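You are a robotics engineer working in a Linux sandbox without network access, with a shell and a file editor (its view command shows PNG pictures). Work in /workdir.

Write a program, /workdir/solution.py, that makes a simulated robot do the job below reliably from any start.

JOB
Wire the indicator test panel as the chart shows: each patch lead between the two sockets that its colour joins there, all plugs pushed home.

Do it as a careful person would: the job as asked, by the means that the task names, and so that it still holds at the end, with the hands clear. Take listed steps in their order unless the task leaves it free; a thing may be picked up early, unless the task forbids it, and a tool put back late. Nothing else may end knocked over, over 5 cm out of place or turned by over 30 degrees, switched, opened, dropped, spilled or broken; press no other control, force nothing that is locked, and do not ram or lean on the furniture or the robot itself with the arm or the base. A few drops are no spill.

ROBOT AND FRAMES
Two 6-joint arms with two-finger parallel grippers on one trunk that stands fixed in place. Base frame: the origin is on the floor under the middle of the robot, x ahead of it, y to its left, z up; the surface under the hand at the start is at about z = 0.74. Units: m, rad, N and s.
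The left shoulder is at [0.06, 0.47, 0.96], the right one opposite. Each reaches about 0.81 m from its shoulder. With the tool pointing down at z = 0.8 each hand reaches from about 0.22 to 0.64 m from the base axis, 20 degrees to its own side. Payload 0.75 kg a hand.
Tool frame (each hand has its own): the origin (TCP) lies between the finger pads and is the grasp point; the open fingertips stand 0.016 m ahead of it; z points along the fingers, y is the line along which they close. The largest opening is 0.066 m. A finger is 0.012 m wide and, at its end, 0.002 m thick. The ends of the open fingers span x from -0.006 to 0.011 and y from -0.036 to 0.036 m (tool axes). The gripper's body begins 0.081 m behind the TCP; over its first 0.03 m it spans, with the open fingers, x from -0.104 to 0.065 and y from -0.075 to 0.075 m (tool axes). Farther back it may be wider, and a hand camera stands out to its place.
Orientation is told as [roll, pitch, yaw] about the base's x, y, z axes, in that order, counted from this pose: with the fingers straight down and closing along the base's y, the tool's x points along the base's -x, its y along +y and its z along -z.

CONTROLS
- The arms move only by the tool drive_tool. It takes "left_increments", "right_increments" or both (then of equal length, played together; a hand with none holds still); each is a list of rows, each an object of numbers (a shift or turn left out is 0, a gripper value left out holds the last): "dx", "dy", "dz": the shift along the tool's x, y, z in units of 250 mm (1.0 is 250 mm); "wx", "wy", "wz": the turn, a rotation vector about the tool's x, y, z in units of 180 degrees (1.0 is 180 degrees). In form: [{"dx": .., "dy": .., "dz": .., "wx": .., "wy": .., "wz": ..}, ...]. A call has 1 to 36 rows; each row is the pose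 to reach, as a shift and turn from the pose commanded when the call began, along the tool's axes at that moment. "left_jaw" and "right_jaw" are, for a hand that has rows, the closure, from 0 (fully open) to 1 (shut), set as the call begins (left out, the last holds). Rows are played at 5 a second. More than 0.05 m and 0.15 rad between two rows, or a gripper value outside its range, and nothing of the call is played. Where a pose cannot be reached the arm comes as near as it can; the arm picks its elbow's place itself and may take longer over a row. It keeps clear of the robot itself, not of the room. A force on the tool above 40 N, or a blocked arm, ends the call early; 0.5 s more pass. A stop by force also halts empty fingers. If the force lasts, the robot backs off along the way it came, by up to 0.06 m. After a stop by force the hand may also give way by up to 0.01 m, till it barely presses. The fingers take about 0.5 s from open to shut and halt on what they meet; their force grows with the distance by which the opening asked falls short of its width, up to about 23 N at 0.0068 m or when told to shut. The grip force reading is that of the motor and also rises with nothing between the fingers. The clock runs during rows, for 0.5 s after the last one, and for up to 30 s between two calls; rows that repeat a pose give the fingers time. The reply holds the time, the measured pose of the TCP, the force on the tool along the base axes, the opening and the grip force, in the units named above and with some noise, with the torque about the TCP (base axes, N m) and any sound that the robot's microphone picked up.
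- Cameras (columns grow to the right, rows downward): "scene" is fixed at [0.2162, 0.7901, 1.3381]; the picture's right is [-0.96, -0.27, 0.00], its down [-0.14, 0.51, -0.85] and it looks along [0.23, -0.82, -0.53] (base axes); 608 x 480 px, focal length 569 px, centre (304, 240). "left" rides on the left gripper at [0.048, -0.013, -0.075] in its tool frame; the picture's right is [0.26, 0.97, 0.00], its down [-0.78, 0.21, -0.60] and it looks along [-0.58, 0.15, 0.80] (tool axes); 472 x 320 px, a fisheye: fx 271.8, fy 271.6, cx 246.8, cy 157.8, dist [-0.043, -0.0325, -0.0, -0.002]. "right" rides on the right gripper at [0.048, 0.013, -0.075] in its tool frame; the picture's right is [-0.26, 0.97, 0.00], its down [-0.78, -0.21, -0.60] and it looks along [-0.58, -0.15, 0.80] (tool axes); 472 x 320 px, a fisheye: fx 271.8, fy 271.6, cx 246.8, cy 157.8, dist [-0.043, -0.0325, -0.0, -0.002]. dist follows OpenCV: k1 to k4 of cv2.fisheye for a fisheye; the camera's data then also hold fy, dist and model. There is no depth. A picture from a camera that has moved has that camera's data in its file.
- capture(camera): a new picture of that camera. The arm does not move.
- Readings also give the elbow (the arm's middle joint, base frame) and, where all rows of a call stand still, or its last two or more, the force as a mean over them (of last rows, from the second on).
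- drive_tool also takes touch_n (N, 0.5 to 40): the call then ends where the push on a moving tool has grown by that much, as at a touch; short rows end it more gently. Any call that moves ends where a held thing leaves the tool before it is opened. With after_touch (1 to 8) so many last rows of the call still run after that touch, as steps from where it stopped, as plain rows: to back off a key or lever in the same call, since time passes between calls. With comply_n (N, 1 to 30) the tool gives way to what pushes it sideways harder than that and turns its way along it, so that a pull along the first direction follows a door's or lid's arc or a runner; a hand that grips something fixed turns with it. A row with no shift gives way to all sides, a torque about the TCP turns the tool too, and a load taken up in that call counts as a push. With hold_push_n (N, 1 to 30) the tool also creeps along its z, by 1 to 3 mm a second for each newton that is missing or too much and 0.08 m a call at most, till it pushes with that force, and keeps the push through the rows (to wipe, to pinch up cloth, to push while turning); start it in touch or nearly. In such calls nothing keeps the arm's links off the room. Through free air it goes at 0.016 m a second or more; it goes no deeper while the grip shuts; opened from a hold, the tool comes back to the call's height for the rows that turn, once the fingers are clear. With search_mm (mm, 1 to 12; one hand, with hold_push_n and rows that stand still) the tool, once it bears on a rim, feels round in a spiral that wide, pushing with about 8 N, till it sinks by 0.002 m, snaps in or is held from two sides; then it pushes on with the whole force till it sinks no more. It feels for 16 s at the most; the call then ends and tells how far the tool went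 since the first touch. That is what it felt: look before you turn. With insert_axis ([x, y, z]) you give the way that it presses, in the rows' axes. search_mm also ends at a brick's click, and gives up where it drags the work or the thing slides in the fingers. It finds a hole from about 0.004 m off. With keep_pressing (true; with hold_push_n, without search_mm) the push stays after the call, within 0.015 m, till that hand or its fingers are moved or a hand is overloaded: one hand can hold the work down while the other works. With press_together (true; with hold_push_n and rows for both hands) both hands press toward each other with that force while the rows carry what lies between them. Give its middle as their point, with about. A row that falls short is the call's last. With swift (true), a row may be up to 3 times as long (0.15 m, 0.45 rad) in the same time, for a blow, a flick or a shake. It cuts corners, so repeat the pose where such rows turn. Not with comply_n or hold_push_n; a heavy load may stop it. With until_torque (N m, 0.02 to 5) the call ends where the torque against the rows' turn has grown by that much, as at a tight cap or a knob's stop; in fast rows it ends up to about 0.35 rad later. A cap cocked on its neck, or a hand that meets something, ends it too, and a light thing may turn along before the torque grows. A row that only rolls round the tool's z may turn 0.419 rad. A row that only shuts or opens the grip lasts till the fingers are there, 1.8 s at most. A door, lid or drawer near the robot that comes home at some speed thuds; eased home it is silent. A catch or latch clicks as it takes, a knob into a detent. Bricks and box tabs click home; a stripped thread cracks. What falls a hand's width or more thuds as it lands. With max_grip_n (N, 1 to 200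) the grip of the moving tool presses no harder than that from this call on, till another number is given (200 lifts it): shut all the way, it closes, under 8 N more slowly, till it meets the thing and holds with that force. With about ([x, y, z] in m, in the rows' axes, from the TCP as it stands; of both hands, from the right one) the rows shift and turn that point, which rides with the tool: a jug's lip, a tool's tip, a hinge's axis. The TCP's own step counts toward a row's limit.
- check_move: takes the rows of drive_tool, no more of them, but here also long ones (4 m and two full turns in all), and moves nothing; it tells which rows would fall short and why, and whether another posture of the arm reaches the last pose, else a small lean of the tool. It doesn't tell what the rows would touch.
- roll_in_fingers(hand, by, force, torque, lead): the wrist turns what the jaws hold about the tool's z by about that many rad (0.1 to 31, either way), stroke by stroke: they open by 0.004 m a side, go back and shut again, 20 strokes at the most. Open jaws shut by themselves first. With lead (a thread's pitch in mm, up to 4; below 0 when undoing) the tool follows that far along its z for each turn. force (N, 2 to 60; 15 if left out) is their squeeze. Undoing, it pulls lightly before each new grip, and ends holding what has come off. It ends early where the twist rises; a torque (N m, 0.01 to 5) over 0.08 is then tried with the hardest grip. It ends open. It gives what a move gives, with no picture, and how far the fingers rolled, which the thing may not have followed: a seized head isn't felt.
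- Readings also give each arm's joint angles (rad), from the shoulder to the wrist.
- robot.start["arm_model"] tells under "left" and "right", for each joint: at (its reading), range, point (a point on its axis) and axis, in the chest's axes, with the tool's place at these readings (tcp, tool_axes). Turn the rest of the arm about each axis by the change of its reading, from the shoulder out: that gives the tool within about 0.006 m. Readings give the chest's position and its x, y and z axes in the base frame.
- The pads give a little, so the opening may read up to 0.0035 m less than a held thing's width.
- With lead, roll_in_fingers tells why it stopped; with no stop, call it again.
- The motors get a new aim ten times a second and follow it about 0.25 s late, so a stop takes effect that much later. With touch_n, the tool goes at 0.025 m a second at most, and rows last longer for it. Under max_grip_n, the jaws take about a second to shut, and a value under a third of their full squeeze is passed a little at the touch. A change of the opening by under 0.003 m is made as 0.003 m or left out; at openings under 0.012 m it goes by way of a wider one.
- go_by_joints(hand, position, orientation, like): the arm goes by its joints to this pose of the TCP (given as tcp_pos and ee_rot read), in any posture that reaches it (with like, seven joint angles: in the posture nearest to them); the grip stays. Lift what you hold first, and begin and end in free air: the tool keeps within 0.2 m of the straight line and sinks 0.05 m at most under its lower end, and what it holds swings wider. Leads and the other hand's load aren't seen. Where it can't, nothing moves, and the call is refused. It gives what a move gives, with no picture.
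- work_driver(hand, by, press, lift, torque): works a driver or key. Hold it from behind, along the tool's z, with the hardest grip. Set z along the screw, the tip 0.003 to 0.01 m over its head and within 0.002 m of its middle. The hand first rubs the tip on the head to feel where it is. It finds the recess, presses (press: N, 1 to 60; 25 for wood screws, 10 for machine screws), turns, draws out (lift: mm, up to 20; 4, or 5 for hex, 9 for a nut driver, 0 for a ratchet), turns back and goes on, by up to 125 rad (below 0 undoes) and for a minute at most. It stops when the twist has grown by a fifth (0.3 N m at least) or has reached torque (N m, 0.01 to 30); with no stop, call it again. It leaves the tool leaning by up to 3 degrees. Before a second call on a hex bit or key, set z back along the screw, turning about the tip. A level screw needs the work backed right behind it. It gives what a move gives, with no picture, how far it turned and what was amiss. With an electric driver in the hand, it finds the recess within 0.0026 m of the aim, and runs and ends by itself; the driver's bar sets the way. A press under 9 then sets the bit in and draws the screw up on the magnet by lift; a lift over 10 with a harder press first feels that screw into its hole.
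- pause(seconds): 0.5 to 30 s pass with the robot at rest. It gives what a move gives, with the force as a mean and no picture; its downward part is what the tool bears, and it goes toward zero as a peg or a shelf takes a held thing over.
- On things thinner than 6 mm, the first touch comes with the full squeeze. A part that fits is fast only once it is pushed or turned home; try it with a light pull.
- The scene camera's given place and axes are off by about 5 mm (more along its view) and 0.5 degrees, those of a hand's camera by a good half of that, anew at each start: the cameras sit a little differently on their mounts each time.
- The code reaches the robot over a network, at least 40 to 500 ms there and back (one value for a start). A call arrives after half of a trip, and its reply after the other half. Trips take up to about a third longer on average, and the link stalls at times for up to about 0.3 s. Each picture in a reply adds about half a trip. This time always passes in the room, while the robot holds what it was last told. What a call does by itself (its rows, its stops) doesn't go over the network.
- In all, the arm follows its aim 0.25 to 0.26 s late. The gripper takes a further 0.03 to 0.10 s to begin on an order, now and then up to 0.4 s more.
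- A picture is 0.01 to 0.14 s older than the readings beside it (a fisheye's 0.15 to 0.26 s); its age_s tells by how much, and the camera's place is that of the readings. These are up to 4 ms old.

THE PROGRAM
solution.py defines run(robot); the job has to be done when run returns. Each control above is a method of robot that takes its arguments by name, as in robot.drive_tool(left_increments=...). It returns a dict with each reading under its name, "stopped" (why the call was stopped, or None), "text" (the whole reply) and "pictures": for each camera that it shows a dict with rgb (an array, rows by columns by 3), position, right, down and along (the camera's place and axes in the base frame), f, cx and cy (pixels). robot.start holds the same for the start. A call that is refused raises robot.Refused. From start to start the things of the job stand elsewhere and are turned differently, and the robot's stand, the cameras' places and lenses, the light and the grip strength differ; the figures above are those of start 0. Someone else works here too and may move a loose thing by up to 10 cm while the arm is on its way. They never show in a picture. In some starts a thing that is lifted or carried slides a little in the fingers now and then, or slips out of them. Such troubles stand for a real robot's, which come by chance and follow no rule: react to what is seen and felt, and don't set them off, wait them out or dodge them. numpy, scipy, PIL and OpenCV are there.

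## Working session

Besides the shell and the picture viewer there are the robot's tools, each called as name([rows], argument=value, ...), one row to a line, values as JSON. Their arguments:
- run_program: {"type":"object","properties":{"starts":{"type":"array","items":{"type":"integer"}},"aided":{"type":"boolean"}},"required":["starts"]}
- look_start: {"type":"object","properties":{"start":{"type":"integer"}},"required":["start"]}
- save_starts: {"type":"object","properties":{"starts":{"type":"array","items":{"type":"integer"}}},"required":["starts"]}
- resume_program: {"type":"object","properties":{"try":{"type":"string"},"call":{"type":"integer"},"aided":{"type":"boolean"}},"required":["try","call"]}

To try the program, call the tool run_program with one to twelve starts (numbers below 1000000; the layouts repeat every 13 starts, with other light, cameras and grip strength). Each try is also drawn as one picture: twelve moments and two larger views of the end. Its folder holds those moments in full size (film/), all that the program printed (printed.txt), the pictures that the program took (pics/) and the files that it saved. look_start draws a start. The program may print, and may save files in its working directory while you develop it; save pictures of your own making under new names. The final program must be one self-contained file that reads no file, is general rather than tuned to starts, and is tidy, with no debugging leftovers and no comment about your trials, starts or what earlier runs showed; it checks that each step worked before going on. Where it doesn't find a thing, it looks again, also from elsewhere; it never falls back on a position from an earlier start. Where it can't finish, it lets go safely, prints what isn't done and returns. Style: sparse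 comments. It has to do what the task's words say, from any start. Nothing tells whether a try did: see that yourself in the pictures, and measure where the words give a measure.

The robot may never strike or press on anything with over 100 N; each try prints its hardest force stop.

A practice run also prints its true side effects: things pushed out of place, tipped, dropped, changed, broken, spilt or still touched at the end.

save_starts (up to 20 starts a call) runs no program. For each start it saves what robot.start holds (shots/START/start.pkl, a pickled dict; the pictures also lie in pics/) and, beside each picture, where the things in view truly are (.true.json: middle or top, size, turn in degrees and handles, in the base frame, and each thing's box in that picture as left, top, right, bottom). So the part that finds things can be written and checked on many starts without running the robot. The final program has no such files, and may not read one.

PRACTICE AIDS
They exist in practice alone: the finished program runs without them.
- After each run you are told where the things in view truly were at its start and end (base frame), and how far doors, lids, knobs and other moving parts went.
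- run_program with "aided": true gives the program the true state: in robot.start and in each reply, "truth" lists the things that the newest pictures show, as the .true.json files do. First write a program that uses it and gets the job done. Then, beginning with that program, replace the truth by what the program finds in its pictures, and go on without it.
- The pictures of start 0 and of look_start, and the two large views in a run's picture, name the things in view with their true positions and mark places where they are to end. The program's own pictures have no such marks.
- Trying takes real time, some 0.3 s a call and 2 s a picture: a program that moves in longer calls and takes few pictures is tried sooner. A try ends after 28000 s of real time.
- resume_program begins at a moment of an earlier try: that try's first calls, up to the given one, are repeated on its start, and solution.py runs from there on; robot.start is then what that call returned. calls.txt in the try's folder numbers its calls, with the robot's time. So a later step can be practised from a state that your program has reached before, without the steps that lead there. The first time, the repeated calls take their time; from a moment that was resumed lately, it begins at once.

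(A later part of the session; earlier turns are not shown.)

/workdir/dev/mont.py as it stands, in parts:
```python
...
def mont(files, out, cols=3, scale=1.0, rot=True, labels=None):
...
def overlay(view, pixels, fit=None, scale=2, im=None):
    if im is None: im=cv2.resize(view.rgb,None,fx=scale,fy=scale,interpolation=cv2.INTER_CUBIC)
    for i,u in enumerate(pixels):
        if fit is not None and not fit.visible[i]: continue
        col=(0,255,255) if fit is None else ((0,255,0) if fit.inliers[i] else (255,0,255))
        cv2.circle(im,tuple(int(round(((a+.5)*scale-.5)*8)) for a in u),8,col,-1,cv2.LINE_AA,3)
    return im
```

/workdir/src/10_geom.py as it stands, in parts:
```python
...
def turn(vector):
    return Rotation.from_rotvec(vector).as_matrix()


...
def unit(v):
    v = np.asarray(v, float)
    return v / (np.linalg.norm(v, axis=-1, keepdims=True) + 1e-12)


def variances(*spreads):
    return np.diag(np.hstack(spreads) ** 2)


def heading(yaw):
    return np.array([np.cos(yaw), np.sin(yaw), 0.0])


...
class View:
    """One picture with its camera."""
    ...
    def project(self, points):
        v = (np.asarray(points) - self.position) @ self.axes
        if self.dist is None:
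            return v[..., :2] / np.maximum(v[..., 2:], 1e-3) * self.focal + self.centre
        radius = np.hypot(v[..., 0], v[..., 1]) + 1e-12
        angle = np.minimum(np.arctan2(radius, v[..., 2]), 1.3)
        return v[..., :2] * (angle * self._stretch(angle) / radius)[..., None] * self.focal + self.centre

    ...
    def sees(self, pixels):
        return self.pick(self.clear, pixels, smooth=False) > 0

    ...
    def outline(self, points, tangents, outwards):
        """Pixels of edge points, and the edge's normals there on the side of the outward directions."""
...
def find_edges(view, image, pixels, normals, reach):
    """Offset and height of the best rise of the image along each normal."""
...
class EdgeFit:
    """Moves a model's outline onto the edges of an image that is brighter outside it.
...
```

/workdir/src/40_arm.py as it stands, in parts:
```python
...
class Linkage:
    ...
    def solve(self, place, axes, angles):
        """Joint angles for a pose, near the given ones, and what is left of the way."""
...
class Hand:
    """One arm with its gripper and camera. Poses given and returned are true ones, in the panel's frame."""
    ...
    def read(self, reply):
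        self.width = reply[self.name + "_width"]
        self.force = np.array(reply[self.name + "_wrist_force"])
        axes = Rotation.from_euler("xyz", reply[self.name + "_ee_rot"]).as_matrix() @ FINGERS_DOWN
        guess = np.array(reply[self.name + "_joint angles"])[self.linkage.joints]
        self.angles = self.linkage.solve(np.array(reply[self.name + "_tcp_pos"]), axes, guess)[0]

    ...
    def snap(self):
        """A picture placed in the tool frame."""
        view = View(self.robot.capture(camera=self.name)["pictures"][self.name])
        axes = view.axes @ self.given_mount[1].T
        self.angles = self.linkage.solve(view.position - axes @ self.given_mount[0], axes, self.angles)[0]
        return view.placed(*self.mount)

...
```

View /workdir/view/m.png

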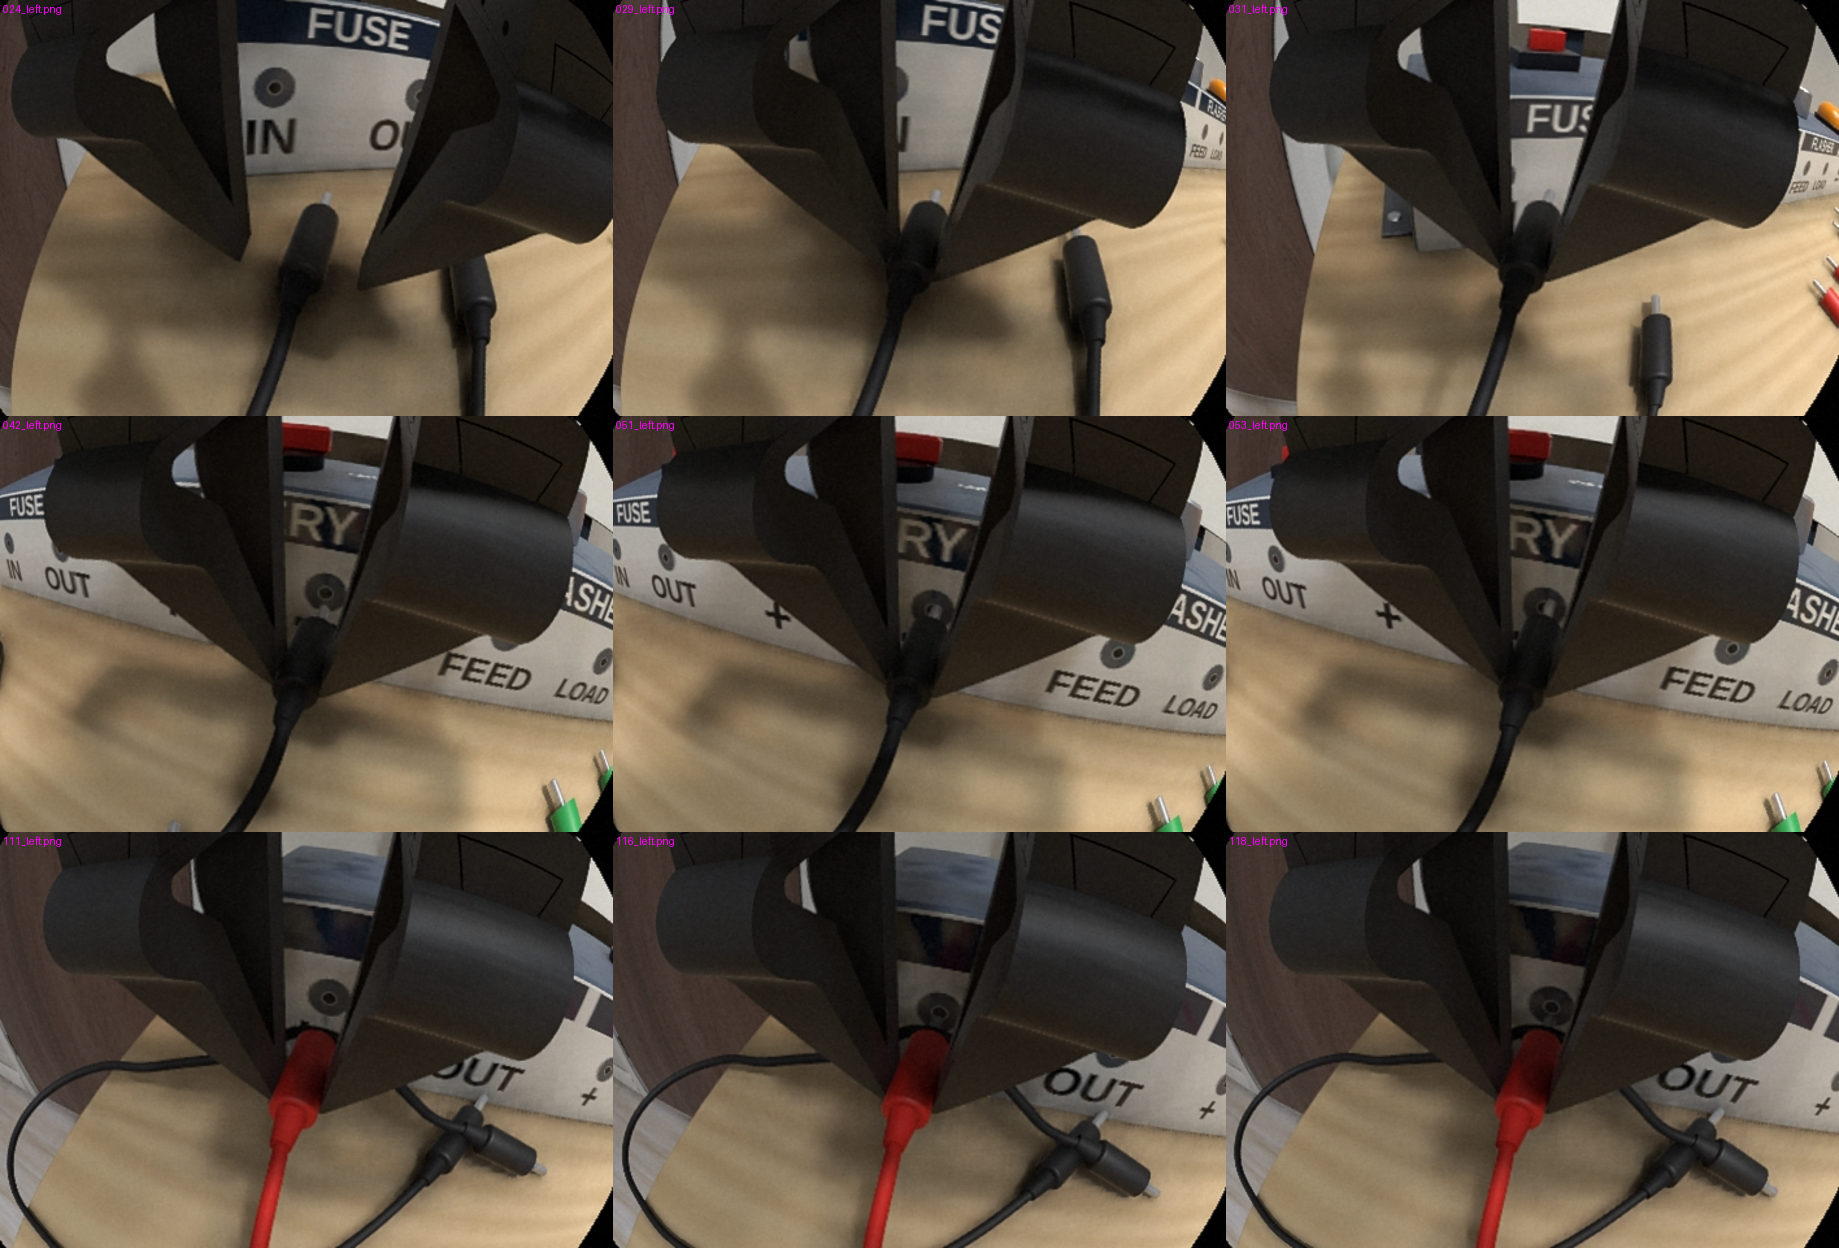

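```bash
cd /workdir && P=runs/005_start1/pics && python3 dev/mont.py view/m.png 3 1.0 $P/015_scene.png $P/049_scene.png $P/078_scene.png $P/112_scene.png $P/074_left.png $P/077_left.png; ls runs/005_start1 runs/005_start1/film; cat runs/005_start1/calls.txt | head -30
```

```text
runs/005_start1:
calls.txt
dbg.txt
film
film.png
log.pkl
pics
printed.txt
solution.py
views.pkl

runs/005_start1/film:
00_0s.png
01_5s.png
02_16s.png
03_27s.png
04_47s.png
05_54s.png
06_74s.png
07_80s.png
08_99s.png
09_110s.png
10_129s.png
11_142s.png
1 2.3 s drive_tool
2 5.1 s drive_tool
3 5.3 s capture
4 7.9 s drive_tool
5 8.2 s capture
6 10.1 s drive_tool
7 10.4 s capture
8 12.6 s drive_tool
9 12.9 s capture
10 15.7 s drive_tool
11 16.0 s capture
12 16.4 s capture
13 18.7 s drive_tool
14 19.0 s capture
15 20.6 s drive_tool
16 21.8 s drive_tool
17 23.0 s drive_tool
18 23.3 s capture
19 25.4 s drive_tool
20 25.7 s capture
21 27.1 s drive_tool
22 27.4 s capture
23 29.2 s drive_tool
24 29.5 s capture
25 31.7 s drive_tool
26 31.9 s capture
27 35.4 s drive_tool
28 35.6 s capture
29 37.0 s drive_tool
30 38.2 s drive_tool
```

View /workdir/view/m.png

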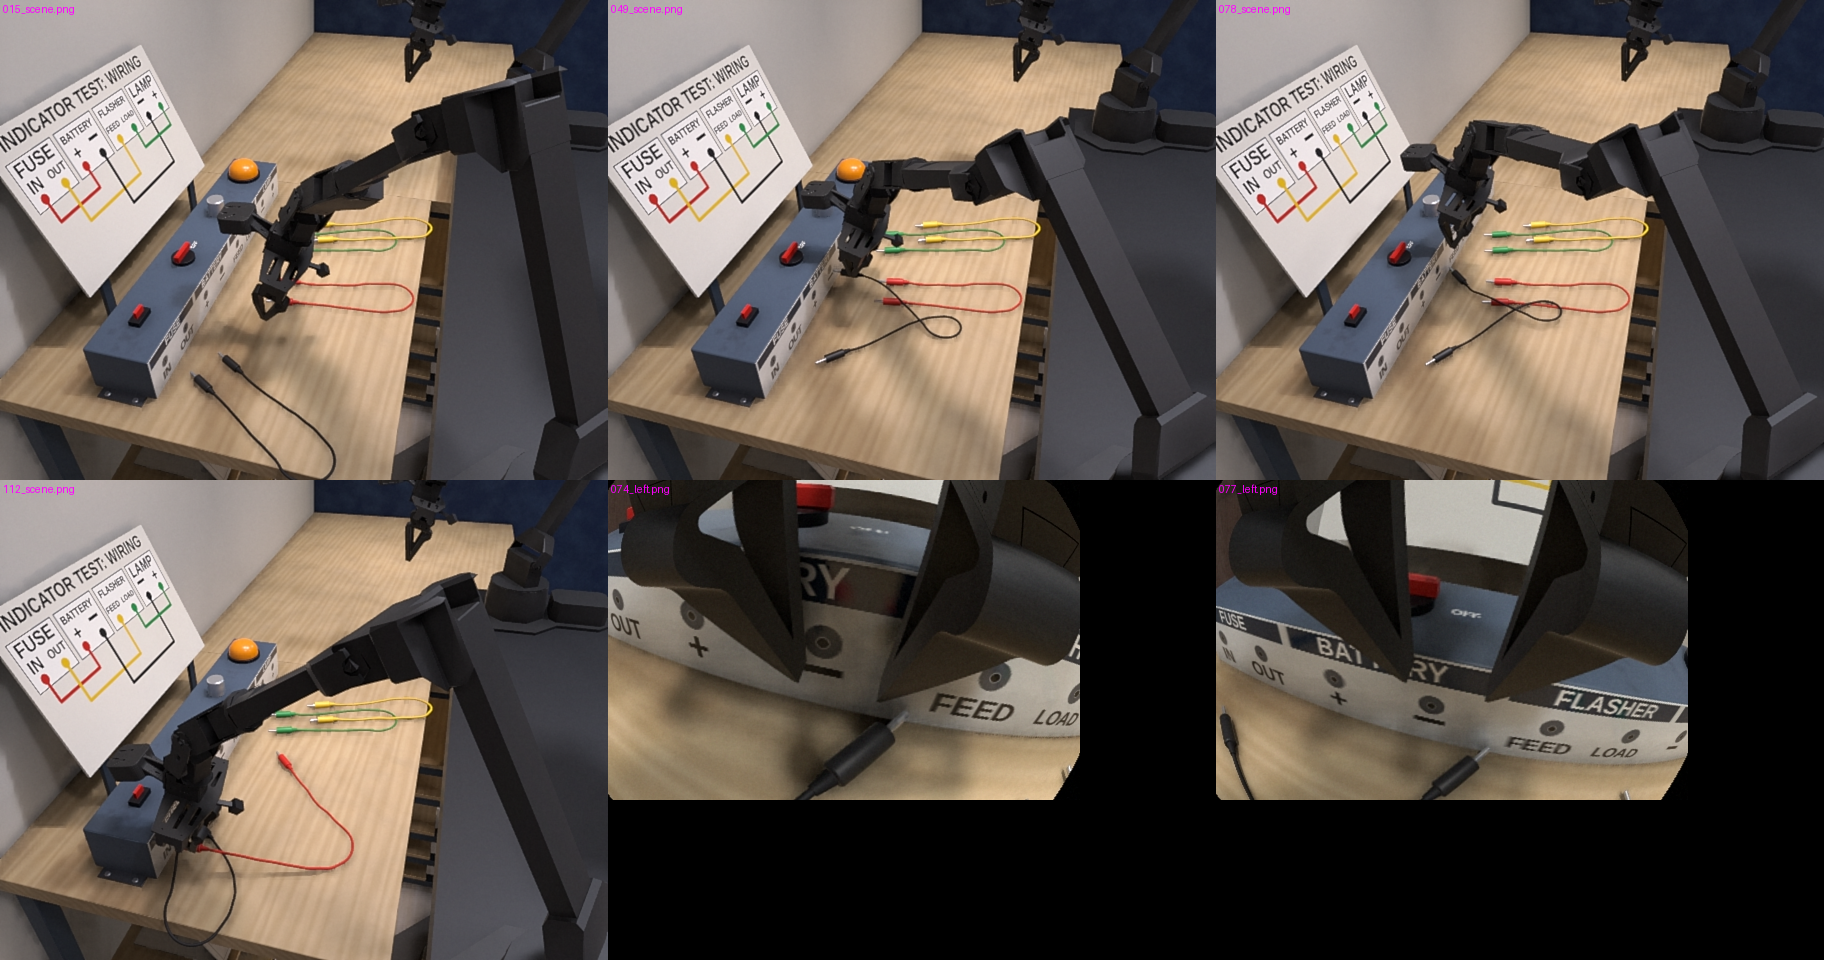

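```bash
cd /workdir && cat > dev/lib.py <<'EOF'
import pickle, sys, glob, time
exec(''.join(open(f).read() for f in sorted(glob.glob('/workdir/src/*.py'))))
sys.path.insert(0,'/workdir/dev')
from mont import mont, overlay
np.set_printoptions(precision=1, suppress=True, linewidth=200)
def load_views(path):
    out=[]
    for i,n,d,P,A,w,t in pickle.load(open(path,'rb')):
        v=View.__new__(View); v.__dict__.update(d); out.append((i,n,v,P,A,w,t))
    return out
def crop(v, centre, half=60, scale=4, gain=1.0, im=None):
    u=np.round(v.project(centre)).astype(int); s=1 if im is None else im.shape[1]//v.rgb.shape[1]
    src=v.rgb if im is None else im
    pad=cv2.copyMakeBorder(src,400*s,400*s,400*s,400*s,cv2.BORDER_CONSTANT)
    c=pad[(u[1]-half+400)*s:(u[1]+half+400)*s,(u[0]-half+400)*s:(u[0]+half+400)*s]
    c=cv2.resize(c,(2*half*scale,)*2,interpolation=cv2.INTER_CUBIC)
    return np.clip(c[::-1,::-1]*float(gain),0,255).astype(np.uint8)
EOF
cat > dev/t1.py <<'EOF'
exec(open('/workdir/dev/lib.py').read())
V=load_views('runs/005_start1/views.pkl'); org=np.array([0.552,0.052,0.74])
ims=[];lab=[]
for i,n,v,P,A,w,t in V:
    if i in (11,18,20,26,67,71,73,79):
        name='black' if i<60 else 'red'
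        ts=[q for q in t if q['name']==name+' banana plug']
        q=ts[-1] if i in(26,) else ts[0]
        c=np.array(q['centre'])-org
        ims.append(crop(v,c,55,4,1.4)); lab.append(str(i))
mont(ims,'view/m.png',4,1,labels=lab)
EOF
python3 dev/t1.py
```

```text
(no output)
```

View /workdir/view/m.png

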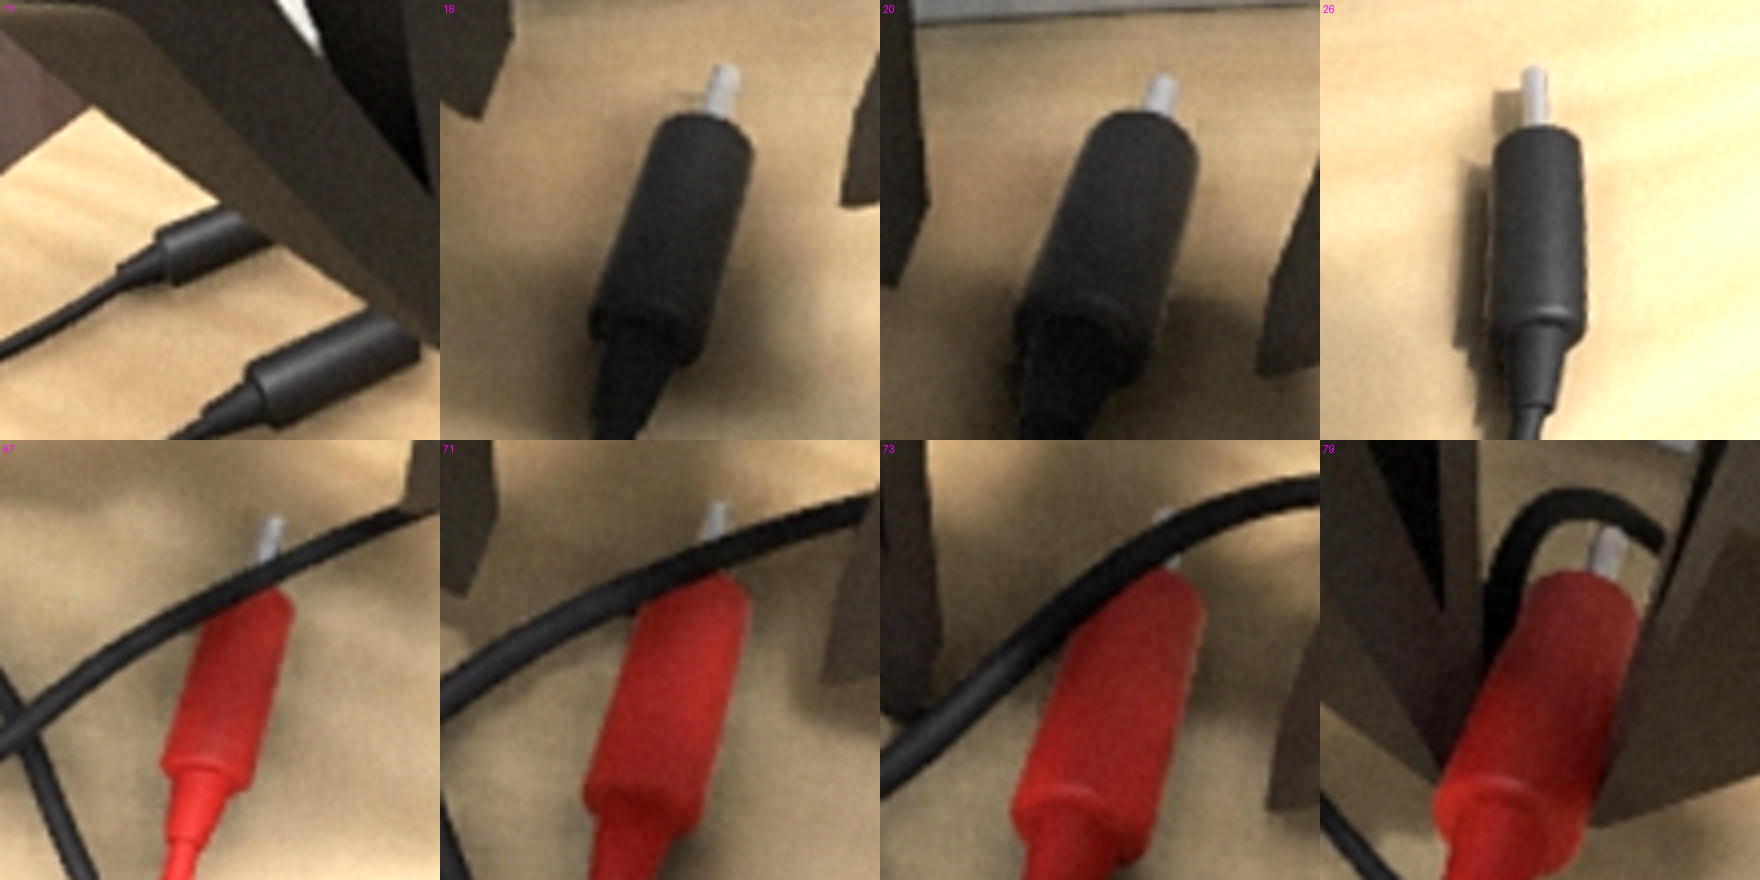

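```bash
cd /workdir && cat > dev/t2.py <<'EOF'
exec(open('/workdir/dev/lib.py').read())
org=np.array([0.552,0.052,0.74])
V=load_views('runs/005_start1/views.pkl')
def axis_of(yaw,pitch): return np.array([np.cos(yaw)*np.cos(pitch),np.sin(yaw)*np.cos(pitch),np.sin(pitch)])
def sil(view, front, axis, D, ref=None):
    R,L,rho,r1,r2,Lr,Lp,rp=D
    off=view.position-front; sc=off@axis; e=off-sc*axis; d=np.linalg.norm(e); e=e/d; n=np.cross(axis,e)
    if ref is None: ref=sc
    rows=[]
    f0=np.arccos(R/d)
    for sg in (1,-1):
        for s in np.linspace(-0.1,-0.9,10): rows.append((s*L,R,sg*f0,0,0,0,0))
        for k in np.linspace(0.35,0.9,5):
            r=r1+(r2-r1)*k; s=-L-k*Lr; sl=(r1-r2)/Lr
            rows.append((s,r,sg*np.arccos((r-sl*(s-sc))/d),0,0,0,1))
        for k in (0.6,0.7,0.8,0.9): rows.append((k*Lp,rp,sg*np.arccos(rp/d),0,0,0,2))
    for f in np.linspace(-1.3,1.3,13): rows.append((-rho,R-rho,f+(0 if ref<0 else np.pi),1,1,rho,3))
    for f in (-1.35,-1.2,-1.05,1.05,1.2,1.35): rows.append((-L+rho,R-rho,f+(np.pi if ref<-L else 0),1,-1,rho,4))
    for f in (-0.5,0,0.5): rows.append((Lp,rp,f,1,1,0,5))
    s,r,f,arc,end,ro,kind=np.array(rows).T
    rad=np.cos(f)[:,None]*e+np.sin(f)[:,None]*n
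    P=front+s[:,None]*axis+r[:,None]*rad
    T=np.where(arc[:,None]>0,np.cross(axis,rad),axis); O=np.where(arc[:,None]>0,end[:,None]*axis+0.3*rad,rad)
    N=unit(np.cross(P-view.position,T)); N*=np.sign((N*O).sum(1))[:,None]
    px,nm=view.outline(P+ro[:,None]*N,T,N)
    return px,nm,kind,sc
def plugness(v,c):
    r,g,b=v.rgb.astype(np.float32).transpose(2,0,1)
    return {'black':np.minimum(r,120),'red':1.35*g-r,'green':r-g,'yellow':1.6*b-(r+g)/2}[c]
D0=np.array([6.4,28,1,4.2,2.8,12,16,2])*1e-3
# samples: (view, colour, plug id, centre, yaw)
S=[]
for i,n,v,P,A,w,t in V:
    for q in t:
        if 'plug' not in q['name']: continue
        c=np.array(q['centre'])-org; col=q['name'].split()[0]
        if c[2]>0.0085 or abs(q['tilt']-90)>2: continue
        yaw=np.radians(q['yaw']-90); u=v.project(c)
        dist=np.linalg.norm(c-v.position)
        if dist>0.2 or not v.sees(v.project(np.array([c+k*0.02*heading(yaw) for k in (-1,0,1)]))).all(): continue
        S.append((i,v,col,c,yaw,dist))
print(len(S))
from scipy.optimize import least_squares
D=D0.copy(); X0=[np.r_[c[:2]+0.012*heading(yaw)[:2],0.0064,yaw] for i,v,col,c,yaw,d in S]
good=[]
for k,(i,v,col,c,yaw,d) in enumerate(S):
    ref=sil(v,X0[k][:3],heading(yaw),D)[3]
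    def ol(x):
        px,nm,kind,_=sil(v,x[:3],heading(x[3]),D,ref); m=~np.isin(kind,(2,5)); return px[m],nm[m]
    f=EdgeFit(v,plugness(v,col),ol,X0[k],variances(.004,.004,.0003,.05),(12,8,4,2,1.5),4)
    print(i,col,round(d,3),(f.x[:3]-X0[k][:3])*1e3,np.degrees(f.x[3]-yaw).round(1),round(f.share,2))
    X0[k]=f.x
    if f.share>0.6 and not any(S[j][2]==col and np.linalg.norm(S[j][1].position-v.position)<0.015 for j in good): good.append(k)
print(len(good))
for it in range(4):
    obs=[]
    for k in good:
        i,v,col,c,yaw,d=S[k]; px,nm,kind,ref=sil(v,X0[k][:3],heading(X0[k][3]),D)
        o,h=find_edges(v,plugness(v,col),px,nm,3); rgb=v.rgb.astype(np.float32)
        o2,h2=find_edges(v,0.7*rgb[...,0]-rgb[...,2],px,nm,4 if it else 6); pin=np.isin(kind,(2,5))
        o=np.where(pin,o2,o); h=np.where(pin,h2,h)
        obs.append((px+nm*o[:,None],nm,(h>4)&v.sees(px),ref,kind))
    def res(p):
        D=p[:8]*1e-3; out=[]
        for j,k in enumerate(good):
            x=p[10+4*j:14+4*j]; px,nm,kind,_=sil(S[k][1],x[:3]*1e-3,heading(x[3]),D,obs[j][3])
            out.append((((px-obs[j][0])*obs[j][1]).sum(1)+p[8+(S[k][2]=='black')])*obs[j][2]); out.append([(x[2]-p[0])/0.7])
        return np.concatenate(out)
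    p0=np.r_[D*1e3,0,0,np.concatenate([X0[k]*[1e3,1e3,1e3,1] for k in good])]
    r=least_squares(res,p0,loss='cauchy',f_scale=0.5,max_nfev=15); D=r.x[:8]*1e-3
    for j,k in enumerate(good): X0[k]=r.x[10+4*j:14+4*j]*[1e-3,1e-3,1e-3,1]
    print(r.x[:10].round(2).tolist(),np.median(abs(r.fun[r.fun!=0])))
ims=[]
for k in good[:12]:
    i,v,col,c,yaw,d=S[k]; px,nm,kind,ref=sil(v,X0[k][:3],heading(X0[k][3]),D)
    ims.append(crop(v,c,55,4,1.2,overlay(v,px,None,4)))
mont(ims,'view/m.png',4,1)
EOF
python3 dev/t2.py | tail -50
```

```text
32
11 red 0.147 [-2.2 -0.6 -0.1] 1.6 0.83
11 red 0.176 [-1.8  1.2 -0. ] 0.9 0.79
14 black 0.147 [-0.6 -2.2 -0. ] 0.3 0.8
14 black 0.152 [ 0.1 -0.6  0. ] -0.0 0.69
18 black 0.12 [-1.2 -1.9 -0.1] 0.7 0.61
18 black 0.127 [-0.2  0.1  0. ] 0.0 0.57
20 black 0.103 [-2.2 -1.1  0. ] -0.3 0.53
22 black 0.102 [-3.1 -1.5  0. ] 0.1 0.57
24 black 0.102 [-3.  -2.  -0.1] -1.8 0.8
26 black 0.139 [-0.5  0.7 -0. ] -0.5 0.63
67 red 0.153 [-1.  -2.4 -0. ] 0.6 0.71
67 red 0.159 [-1.3 -1.4 -0. ] 0.4 0.89
71 red 0.118 [-1.7 -2.3 -0. ] 1.6 0.53
71 red 0.126 [-2.2 -0.6 -0. ] 0.7 0.65
73 red 0.102 [-1.8 -2.4 -0.1] 0.9 0.47
75 red 0.1 [-2.6 -3.1  0. ] 0.5 0.53
79 red 0.14 [-1.8 -0.9 -0. ] 0.5 0.71
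88 black 0.143 [-2.1 -1.4  0. ] -0.4 0.61
93 black 0.143 [-2.6 -1.2 -0. ] -0.7 0.65
96 black 0.14 [-1.7 -1.1 -0. ] -0.2 0.55
98 black 0.138 [-1.6 -1.5 -0. ] -0.2 0.59
100 black 0.136 [-2.  -2.1 -0. ] -0.3 0.53
102 black 0.134 [-2.2 -1.2  0. ] -0.3 0.61
104 black 0.13 [-2.  -1.1 -0. ] -0.7 0.55
106 black 0.13 [-1.9 -1.1  0. ] -0.7 0.57
108 black 0.125 [-2.  -1.1  0. ] -1.0 0.57
110 black 0.126 [-1.6 -1.1 -0. ] -0.9 0.57
112 black 0.119 [-1.1 -1.3  0. ] -0.5 0.57
115 red 0.105 [-0.8 -3.1 -0.1] -0.4 0.67
115 black 0.119 [-1.1 -1.3 -0. ] -0.3 0.63
117 red 0.167 [-0.7 -2.6 -0. ] 0.4 0.94
117 black 0.178 [-1.  -2.3  0. ] -0.7 0.84
13
[6.07, 28.38, 0.16, 4.3, 2.47, 12.0, 15.15, 1.61, -0.16, -0.03] 0.17752965984936275
[5.93, 28.94, 0.6, 4.17, 2.21, 6.67, 14.85, 1.5, 0.21, 0.32] 0.13599094949832105
[5.93, 29.01, 0.63, 3.98, 2.99, 6.71, 14.84, 1.48, 0.22, 0.33] 0.13224277933553694
[5.88, 28.7, 0.39, 3.94, 2.96, 17.09, 15.0, 1.42, 0.32, 0.44] 0.13307098807198206/workdir/dev/t2.py:15: RuntimeWarning: invalid value encountered in arccos
  rows.append((s,r,sg*np.arccos((r-sl*(s-sc))/d),0,0,0,1))
```

View /workdir/view/m.png

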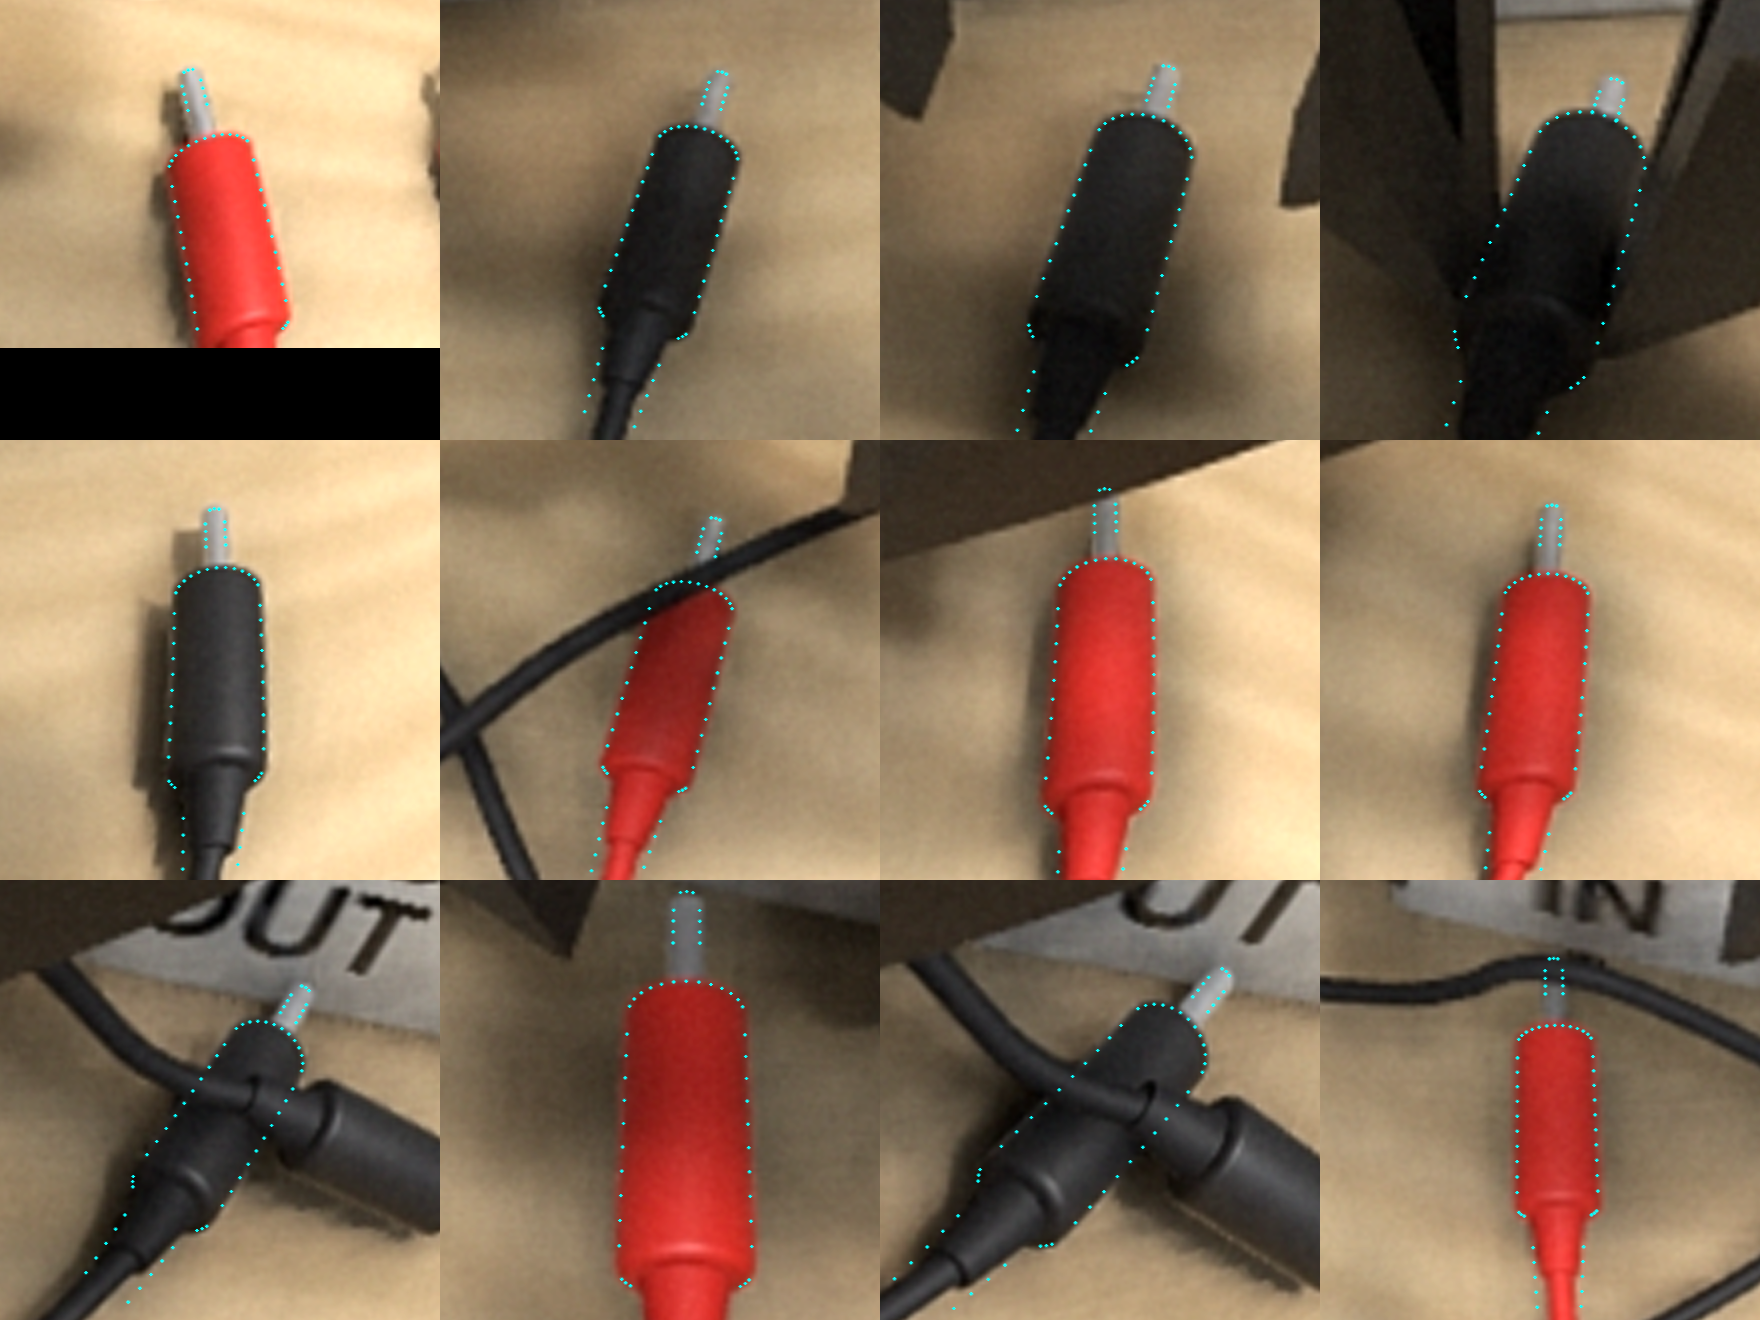

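```bash
cd /workdir && cat > dev/joints.py <<'EOF'
exec(open('/workdir/dev/lib.py').read())
def joint_log(path, name):
    log=pickle.load(open(path,'rb')); start=log[0][2]
    class R: pass
    R.start=start; h=Hand(R,name); cmd=h.command; out=[]; q=h.angles
    for i,(f,kw,r) in enumerate(log[1:],1):
        if f=='capture':
            if kw['camera']==name:
                R.capture=staticmethod(lambda camera:r); h.snap(); out.append((i,'cap',None,h.angles.copy(),None))
            continue
        rows=kw.get(name+'_increments')
        h.read(r)
        if rows:
            P,A=cmd; cs=[]
            for w in rows:
                c=(P+A@np.array([w['dx'],w['dy'],w['dz']])*0.25, A@turn(np.array([w['wx'],w['wy'],w['wz']])*np.pi))
                cs.append(h.linkage.solve(*c,h.angles)[0])
            cmd=c; out.append((i,'drv',np.array(cs),h.angles.copy(),r))
    return out
if __name__=='__main__':
    L=joint_log(sys.argv[1],sys.argv[2]); prev=None; c=None
    for i,k,cs,q,r in L:
        if cs is not None: c=cs[-1]
        if int(sys.argv[3])<=i<=int(sys.argv[4]): print(i,k,0 if cs is None else len(cs),'dq',np.array2string((q-prev)*1e3,formatter={'float':lambda x:'%7.1f'%x}),'c-q',np.array2string((c-q)*1e3,formatter={'float':lambda x:'%6.1f'%x}))
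        prev=q
EOF
python3 dev/joints.py runs/005_start1/log.pkl left 13 45; python3 dev/joints.py runs/005_start1/log.pkl left 80 98
```

```text
13 drv 7 dq [ -439.7   -87.0   128.7   562.1  -144.4 -1374.8] c-q [  -6.8    9.5  -12.3  -10.9    5.5    6.0]
14 cap 0 dq [   -0.7     0.4    -3.5     0.1     1.9     0.7] c-q [  -6.0    9.1   -8.9  -11.0    3.6    5.3]
15 drv 3 dq [   -4.2    80.3     9.2    30.0   -90.0   -38.4] c-q [  -3.7   10.6    8.8  -29.5  -10.9   24.0]
16 drv 2 dq [    5.7     2.5     1.5   -35.4    -5.8    37.2] c-q [  -0.4    9.0    9.2  -21.6  -10.8    9.8]
17 drv 2 dq [   -2.4    -2.4     0.7    16.2     2.0   -20.7] c-q [  -4.5  -26.8   -1.8  -22.4   -4.8   15.8]
18 cap 0 dq [    1.0    -1.1    -0.4    -1.7     1.3     5.3] c-q [  -5.5  -25.7   -1.4  -20.7   -6.1   10.5]
19 drv 6 dq [   -0.7    59.2     1.3    29.9   -59.1   -35.7] c-q [  -5.5    8.3    9.3  -20.8   -9.0   13.8]
20 cap 0 dq [    1.4     0.4    -0.5    -2.7     0.1     4.3] c-q [  -7.0    7.8    9.8  -18.1   -9.1    9.4]
21 drv 2 dq [   -1.4     5.6    -4.6    11.6     2.3   -12.5] c-q [  -6.1    9.5   -9.7  -28.1    5.2   24.3]
22 cap 0 dq [    1.2     0.1    -1.7    -8.1     1.6    12.1] c-q [  -7.3    9.4   -8.0  -20.0    3.7   12.2]
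23 drv 3 dq [   -2.3     0.6    -1.5     8.6     0.9   -11.4] c-q [  -5.0    8.8   -6.5  -28.5    2.7   23.6]
24 cap 0 dq [    1.6    -0.2     0.1    -4.1    -0.2     5.4] c-q [  -6.6    9.0   -6.6  -24.5    2.9   18.2]
25 drv 6 dq [   -4.0   -98.1   -10.5   -47.4   116.8    47.1] c-q [  -3.3  -31.2   -5.9  -22.8   -1.1   21.4]
26 cap 0 dq [    2.1    -0.3    -1.2    -3.9     2.3     5.2] c-q [  -5.3  -30.9   -4.8  -18.9   -3.4   16.2]
27 drv 12 dq [  489.2   339.1  -615.3  -493.6   374.0  1340.1] c-q [   2.3   12.8  -14.9   -4.7   10.2    4.4]
28 cap 0 dq [   -0.2     3.9    -7.9    -0.6     4.6     0.3] c-q [   2.6    9.0   -7.0   -4.1    5.6    4.1]
29 drv 2 dq [   -0.2    -0.2     2.0    20.5    15.5   -25.1] c-q [  -3.8   -6.5    3.5    1.2   -1.5   -1.5]
30 drv 2 dq [   -2.6     0.7   -14.5    10.4    -6.3    -5.4] c-q [  -2.9   -7.2    8.1   -3.9  -15.5   -0.3]
31 drv 2 dq [    1.4    -1.0     5.0    -2.2   -12.0     0.7] c-q [   2.0  -25.3   12.2  -10.6   -8.8    5.5]
32 drv 2 dq [    0.7    -0.7     9.6   -10.7     8.9     3.8] c-q [  -1.9   -5.4    9.5   -2.3    1.5   -0.8]
33 cap 0 dq [   -0.6     1.8    -3.5     0.4     3.4    -1.9] c-q [  -1.3   -7.2   13.0   -2.6   -1.9    1.2]
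34 drv 3 dq [  -33.1    67.1  -128.9    34.1    50.2   -59.2] c-q [  -4.1    6.2   -1.4   -1.4   -3.9   -4.1]
35 cap 0 dq [    0.2     2.0    -4.0    -0.9     2.6    -0.3] c-q [  -4.3    4.2    2.5   -0.5   -6.5   -3.8]
36 drv 2 dq [   -0.7    -2.3    18.1     1.4   -17.5    -6.2] c-q [  -1.0  -34.1    9.7   -8.1   -6.4    0.8]
37 drv 2 dq [   -0.3    -0.7    -4.2     1.7     7.3     0.6] c-q [  -0.6  -38.5   -3.5  -11.8    1.0    9.7]
38 drv 2 dq [    0.7    -1.0    -4.3    -6.8    10.8    10.2] c-q [  -1.3  -41.1    7.7   -7.8   -8.7    2.9]
39 drv 2 dq [   -0.5    -1.8     0.8     0.7   -10.5    -3.1] c-q [  -0.8  -42.1   13.9   -0.5  -10.3   -5.2]
40 cap 0 dq [   -0.2     0.5    -3.1     0.8     3.2    -1.0] c-q [  -0.6  -42.5   17.0   -1.2  -13.6   -4.2]
42 drv 3 dq [   -7.0     2.4   -15.8    10.8     0.6   -14.1] c-q [  -3.2    7.2   -4.3   -5.4    1.5   -5.3]
43 cap 0 dq [   -0.6     1.5    -2.5    -0.9     1.3    -1.1] c-q [  -2.6    5.7   -1.8   -4.5    0.2   -4.2]
44 drv 4 dq [   -0.4    11.1   -17.9     3.2    14.3   -14.1] c-q [  -7.3    6.3   -7.2  -12.4   -3.8    0.9]
45 cap 0 dq [    0.5     1.7    -3.4    -1.1     3.0     0.8] c-q [  -7.8    4.6   -3.8  -11.2   -6.8    0.1]
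80 drv 12 dq [ -424.4  -187.8   395.2    93.7  -300.1  -675.5] c-q [  -7.7  -31.7    8.3   -8.2   -4.3   -5.5]
81 cap 0 dq [   -0.3     0.1    -0.7    -1.6     0.7     0.8] c-q [  -7.4  -31.8    9.1   -6.6   -5.0   -6.3]
82 drv 2 dq [   -7.4    15.5    -5.9    -4.7     2.1   -14.8] c-q [  -5.1    9.0   -8.3  -18.3    5.9    3.4]
83 drv 2 dq [    2.7    -7.9    -4.6    -5.6     5.8     6.2] c-q [  -0.1  -30.0   -6.8  -17.5    3.3    6.6]
84 drv 2 dq [   -1.3     4.4     3.2     7.1    -4.7    -4.3] c-q [  -1.9    7.6    6.8  -19.5   -2.7   13.5]
85 drv 2 dq [    1.2    -0.7    -5.9    -7.1     9.6    10.2] c-q [  -0.2  -32.5   -3.6  -17.1   -2.6    8.1]
86 cap 0 dq [    1.4     0.7    -3.6    -3.8     3.3     4.4] c-q [  -1.6  -33.2   -0.1  -13.3   -5.9    3.6]
87 drv 3 dq [  -23.9    52.3   -95.0    25.0    29.3   -46.5] c-q [  -6.3   12.5  -15.8  -11.0   12.1   -0.2]
88 cap 0 dq [    0.2     2.2    -5.1    -1.6     4.5     2.0] c-q [  -6.5   10.3  -10.8   -9.3    7.6   -2.2]
89 drv 2 dq [   -3.2     6.7   -11.1     1.1    12.5   -11.7] c-q [  -5.0    8.2   -9.2  -15.7    6.4    3.7]
90 drv 2 dq [    0.6    -3.0     1.0    -3.0     3.1     4.7] c-q [   0.9  -31.9    7.7  -16.8   -6.0    9.1]
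91 drv 2 dq [    0.6    -1.3     1.7     2.4    -1.3    -1.2] c-q [  -2.1  -10.6    9.1  -10.4  -10.4    2.5]
92 drv 2 dq [   -0.0    -0.1     1.8     0.8    -4.4     0.4] c-q [  -2.1  -10.5    8.6  -15.1   -9.7    5.7]
93 cap 0 dq [    0.5    -0.3     0.5    -1.8    -0.6     1.9] c-q [  -2.6  -10.2    8.1  -13.2   -9.1    3.8]
95 drv 4 dq [   -5.0    14.2   -24.9     6.4    12.0   -10.2] c-q [  -4.7    7.9   -6.1  -13.2    0.0    2.8]
96 cap 0 dq [    0.3     1.3    -2.0    -2.6     0.9     2.1] c-q [  -5.0    6.7   -4.2  -10.6   -0.8    0.7]
97 drv 3 dq [   -5.6     9.6   -18.5     4.7     8.4   -10.3] c-q [  -3.2    7.8   -5.4  -12.6   -0.5    4.0]
98 cap 0 dq [    0.5    -0.0    -0.7    -2.0     0.7     2.1] c-q [  -3.7    7.8   -4.7  -10.6   -1.3    1.9]
```

```bash
cd /workdir && cat > dev/t3.py <<'EOF'
exec(open('/workdir/dev/joints.py').read().split("if __name__")[0])
L=joint_log('runs/005_start1/log.pkl','left')
f=lambda a,s='%7.1f':np.array2string(np.asarray(a),formatter={'float':lambda x:s%x})
for i,k,cs,q,r in L:
    if r and (13<=i<=25 or 34<=i<=39): 
        raw=np.array(r['left_joint angles'])[[0,1,3,4,5,6]]
        print(i,f(raw*1e3,'%7.0f'),f((q-raw)*1e3),r['left_tcp_pos'],r['left_ee_rot'])
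print(L[5][4]['text'] if L[5][4] else L[6][4]['text'])
log=pickle.load(open('runs/005_start1/log.pkl','rb')); m=log[0][2]['arm_model']['left']
for k in m: print(k,m[k])
EOF
python3 dev/t3.py
```

```text
13 [    309     417    1895     187     532    -274] [    0.0    -1.3     0.6    -0.1     1.3    -0.1] [0.4895, 0.3132, 0.8182] [-0.059, -0.314, -0.426]
15 [    304     496    1902     216     443    -312] [    0.1     0.5    -0.6     1.0     2.3     0.2] [0.4922, 0.3151, 0.785] [-0.056, -0.317, -0.424]
16 [    309     499    1904     185     438    -278] [    0.7    -0.1    -1.1    -3.4     1.5     3.4] [0.4919, 0.3158, 0.7834] [-0.042, -0.314, -0.424]
17 [    307     497    1904     197     442    -295] [    0.3    -0.5    -0.4     0.8    -0.5    -0.2] [0.4918, 0.3155, 0.7844] [-0.047, -0.316, -0.428]
19 [    307     555    1904     229     384    -328] [    0.6    -0.4     0.5    -3.1    -0.3     2.3] [0.4917, 0.3154, 0.7611] [-0.047, -0.316, -0.428]
21 [    307     560    1899     232     387    -330] [    0.6     0.6     0.4     2.8    -0.9    -3.9] [0.4921, 0.3145, 0.7596] [-0.051, -0.314, -0.428]
23 [    305     562    1897     237     387    -335] [    1.6    -0.7    -0.8    -1.8     1.6     1.8] [0.4929, 0.3146, 0.7599] [-0.052, -0.314, -0.426]
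25 [    304     464    1885     183     506    -281] [    0.2    -1.0     0.8     0.7    -0.9     0.3] [0.4926, 0.3158, 0.8008] [-0.052, -0.304, -0.428]
34 [    761     873    1133    -264     944     977] [   -0.2     0.4    -1.8     2.1     1.9     0.6] [0.5096, 0.1001, 0.7897] [-0.012, -0.296, 0.086]
36 [    761     874    1143    -262     932     970] [   -0.7    -1.0     2.3     0.5    -1.1     1.2] [0.5083, 0.101, 0.786] [-0.012, -0.295, 0.077]
37 [    759     873    1141    -260     937     974] [    1.0    -0.7     0.1     0.2     1.3    -2.3] [0.5084, 0.1011, 0.7874] [-0.011, -0.293, 0.08]
38 [    759     871    1136    -265     948     981] [    1.7     0.4     0.7    -1.6     1.0     0.9] [0.5088, 0.1021, 0.7892] [-0.005, -0.295, 0.087]
39 [    759     869    1138    -265     939     979] [    1.1     0.6    -0.5    -0.8    -0.5    -0.2] [0.5102, 0.1006, 0.7903] [-0.014, -0.301, 0.085]
time: 12.6
left_tcp_pos: [0.3272, 0.1736, 0.8976]
left_ee_rot: [0.004, -0.171, -0.009]
left_wrist_force: [7.1, -8.6, -2.3]
left_ft_torque: [0.18, 0.21, 0.02]
left_width: 0.066
left_finger_force: 0.0
left_joint angles: [0.906, 0.195, 0.0, 1.892, -0.166, 0.956, 0.984]
left_elbow: [0.1319, 0.378, 1.2429]
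right_tcp_pos: [0.299, -0.3614, 1.0006]
right_ee_rot: [0.012, -0.265, -0.006]
right_wrist_force: [4.2, 3.6, 1.5]
right_ft_torque: [-0.07, 0.15, -0.05]
right_width: 0.066
right_finger_force: 0.2
right_joint angles: [0.518, -0.456, 0.0, 2.236, -0.134, 1.129, 0.565]
right_elbow: [-0.008, -0.5091, 1.2562]
left joints allow a turn about the tool's z of: [4.014, -1.92]
chest position: [0.0, 0.0001, 0.9599]
chest axes: [[1.0, 0.0, 0.0], [0.0, 1.0, 0.0], [0.0, 0.0, 1.0]]
at [0.87738, 0.13788, 0.00017, 1.36048, -0.00052, 1.65562, 0.87616]
range [[-3.05433, 3.05433], [-1.81514, 1.22173], [0.0, 0.0], [0.03491, 3.10669], [-3.05433, 3.05433], [-1.8326, 2.19911], [-3.05433, 3.05433]]
point [[0.06, 0.47, -0.048], [0.06, 0.47, 0.0], [0.06, 0.47, 0.0], [0.1241, 0.3929, 0.289], [0.2516, 0.2395, 0.3034], [0.3153, 0.1628, 0.3107], [0.3145, 0.1638, 0.2059]]
axis [[0.0, 0.0, -1.0], [0.7691, 0.6391, 0.0], [0.0, 0.0, 0.0], [0.7691, 0.6391, 0.0], [-0.6375, 0.7671, -0.0723], [0.7691, 0.6392, 0.0005], [0.0075, -0.0098, 0.9999]]
slides [False, False, False, False, False, False, False]
tcp [0.3139, 0.1648, 0.1109]
tool_axes [[-1.0, 0.0003, 0.0067], [0.0004, 1.0, 0.0098], [-0.0067, 0.0098, -0.9999]]
```

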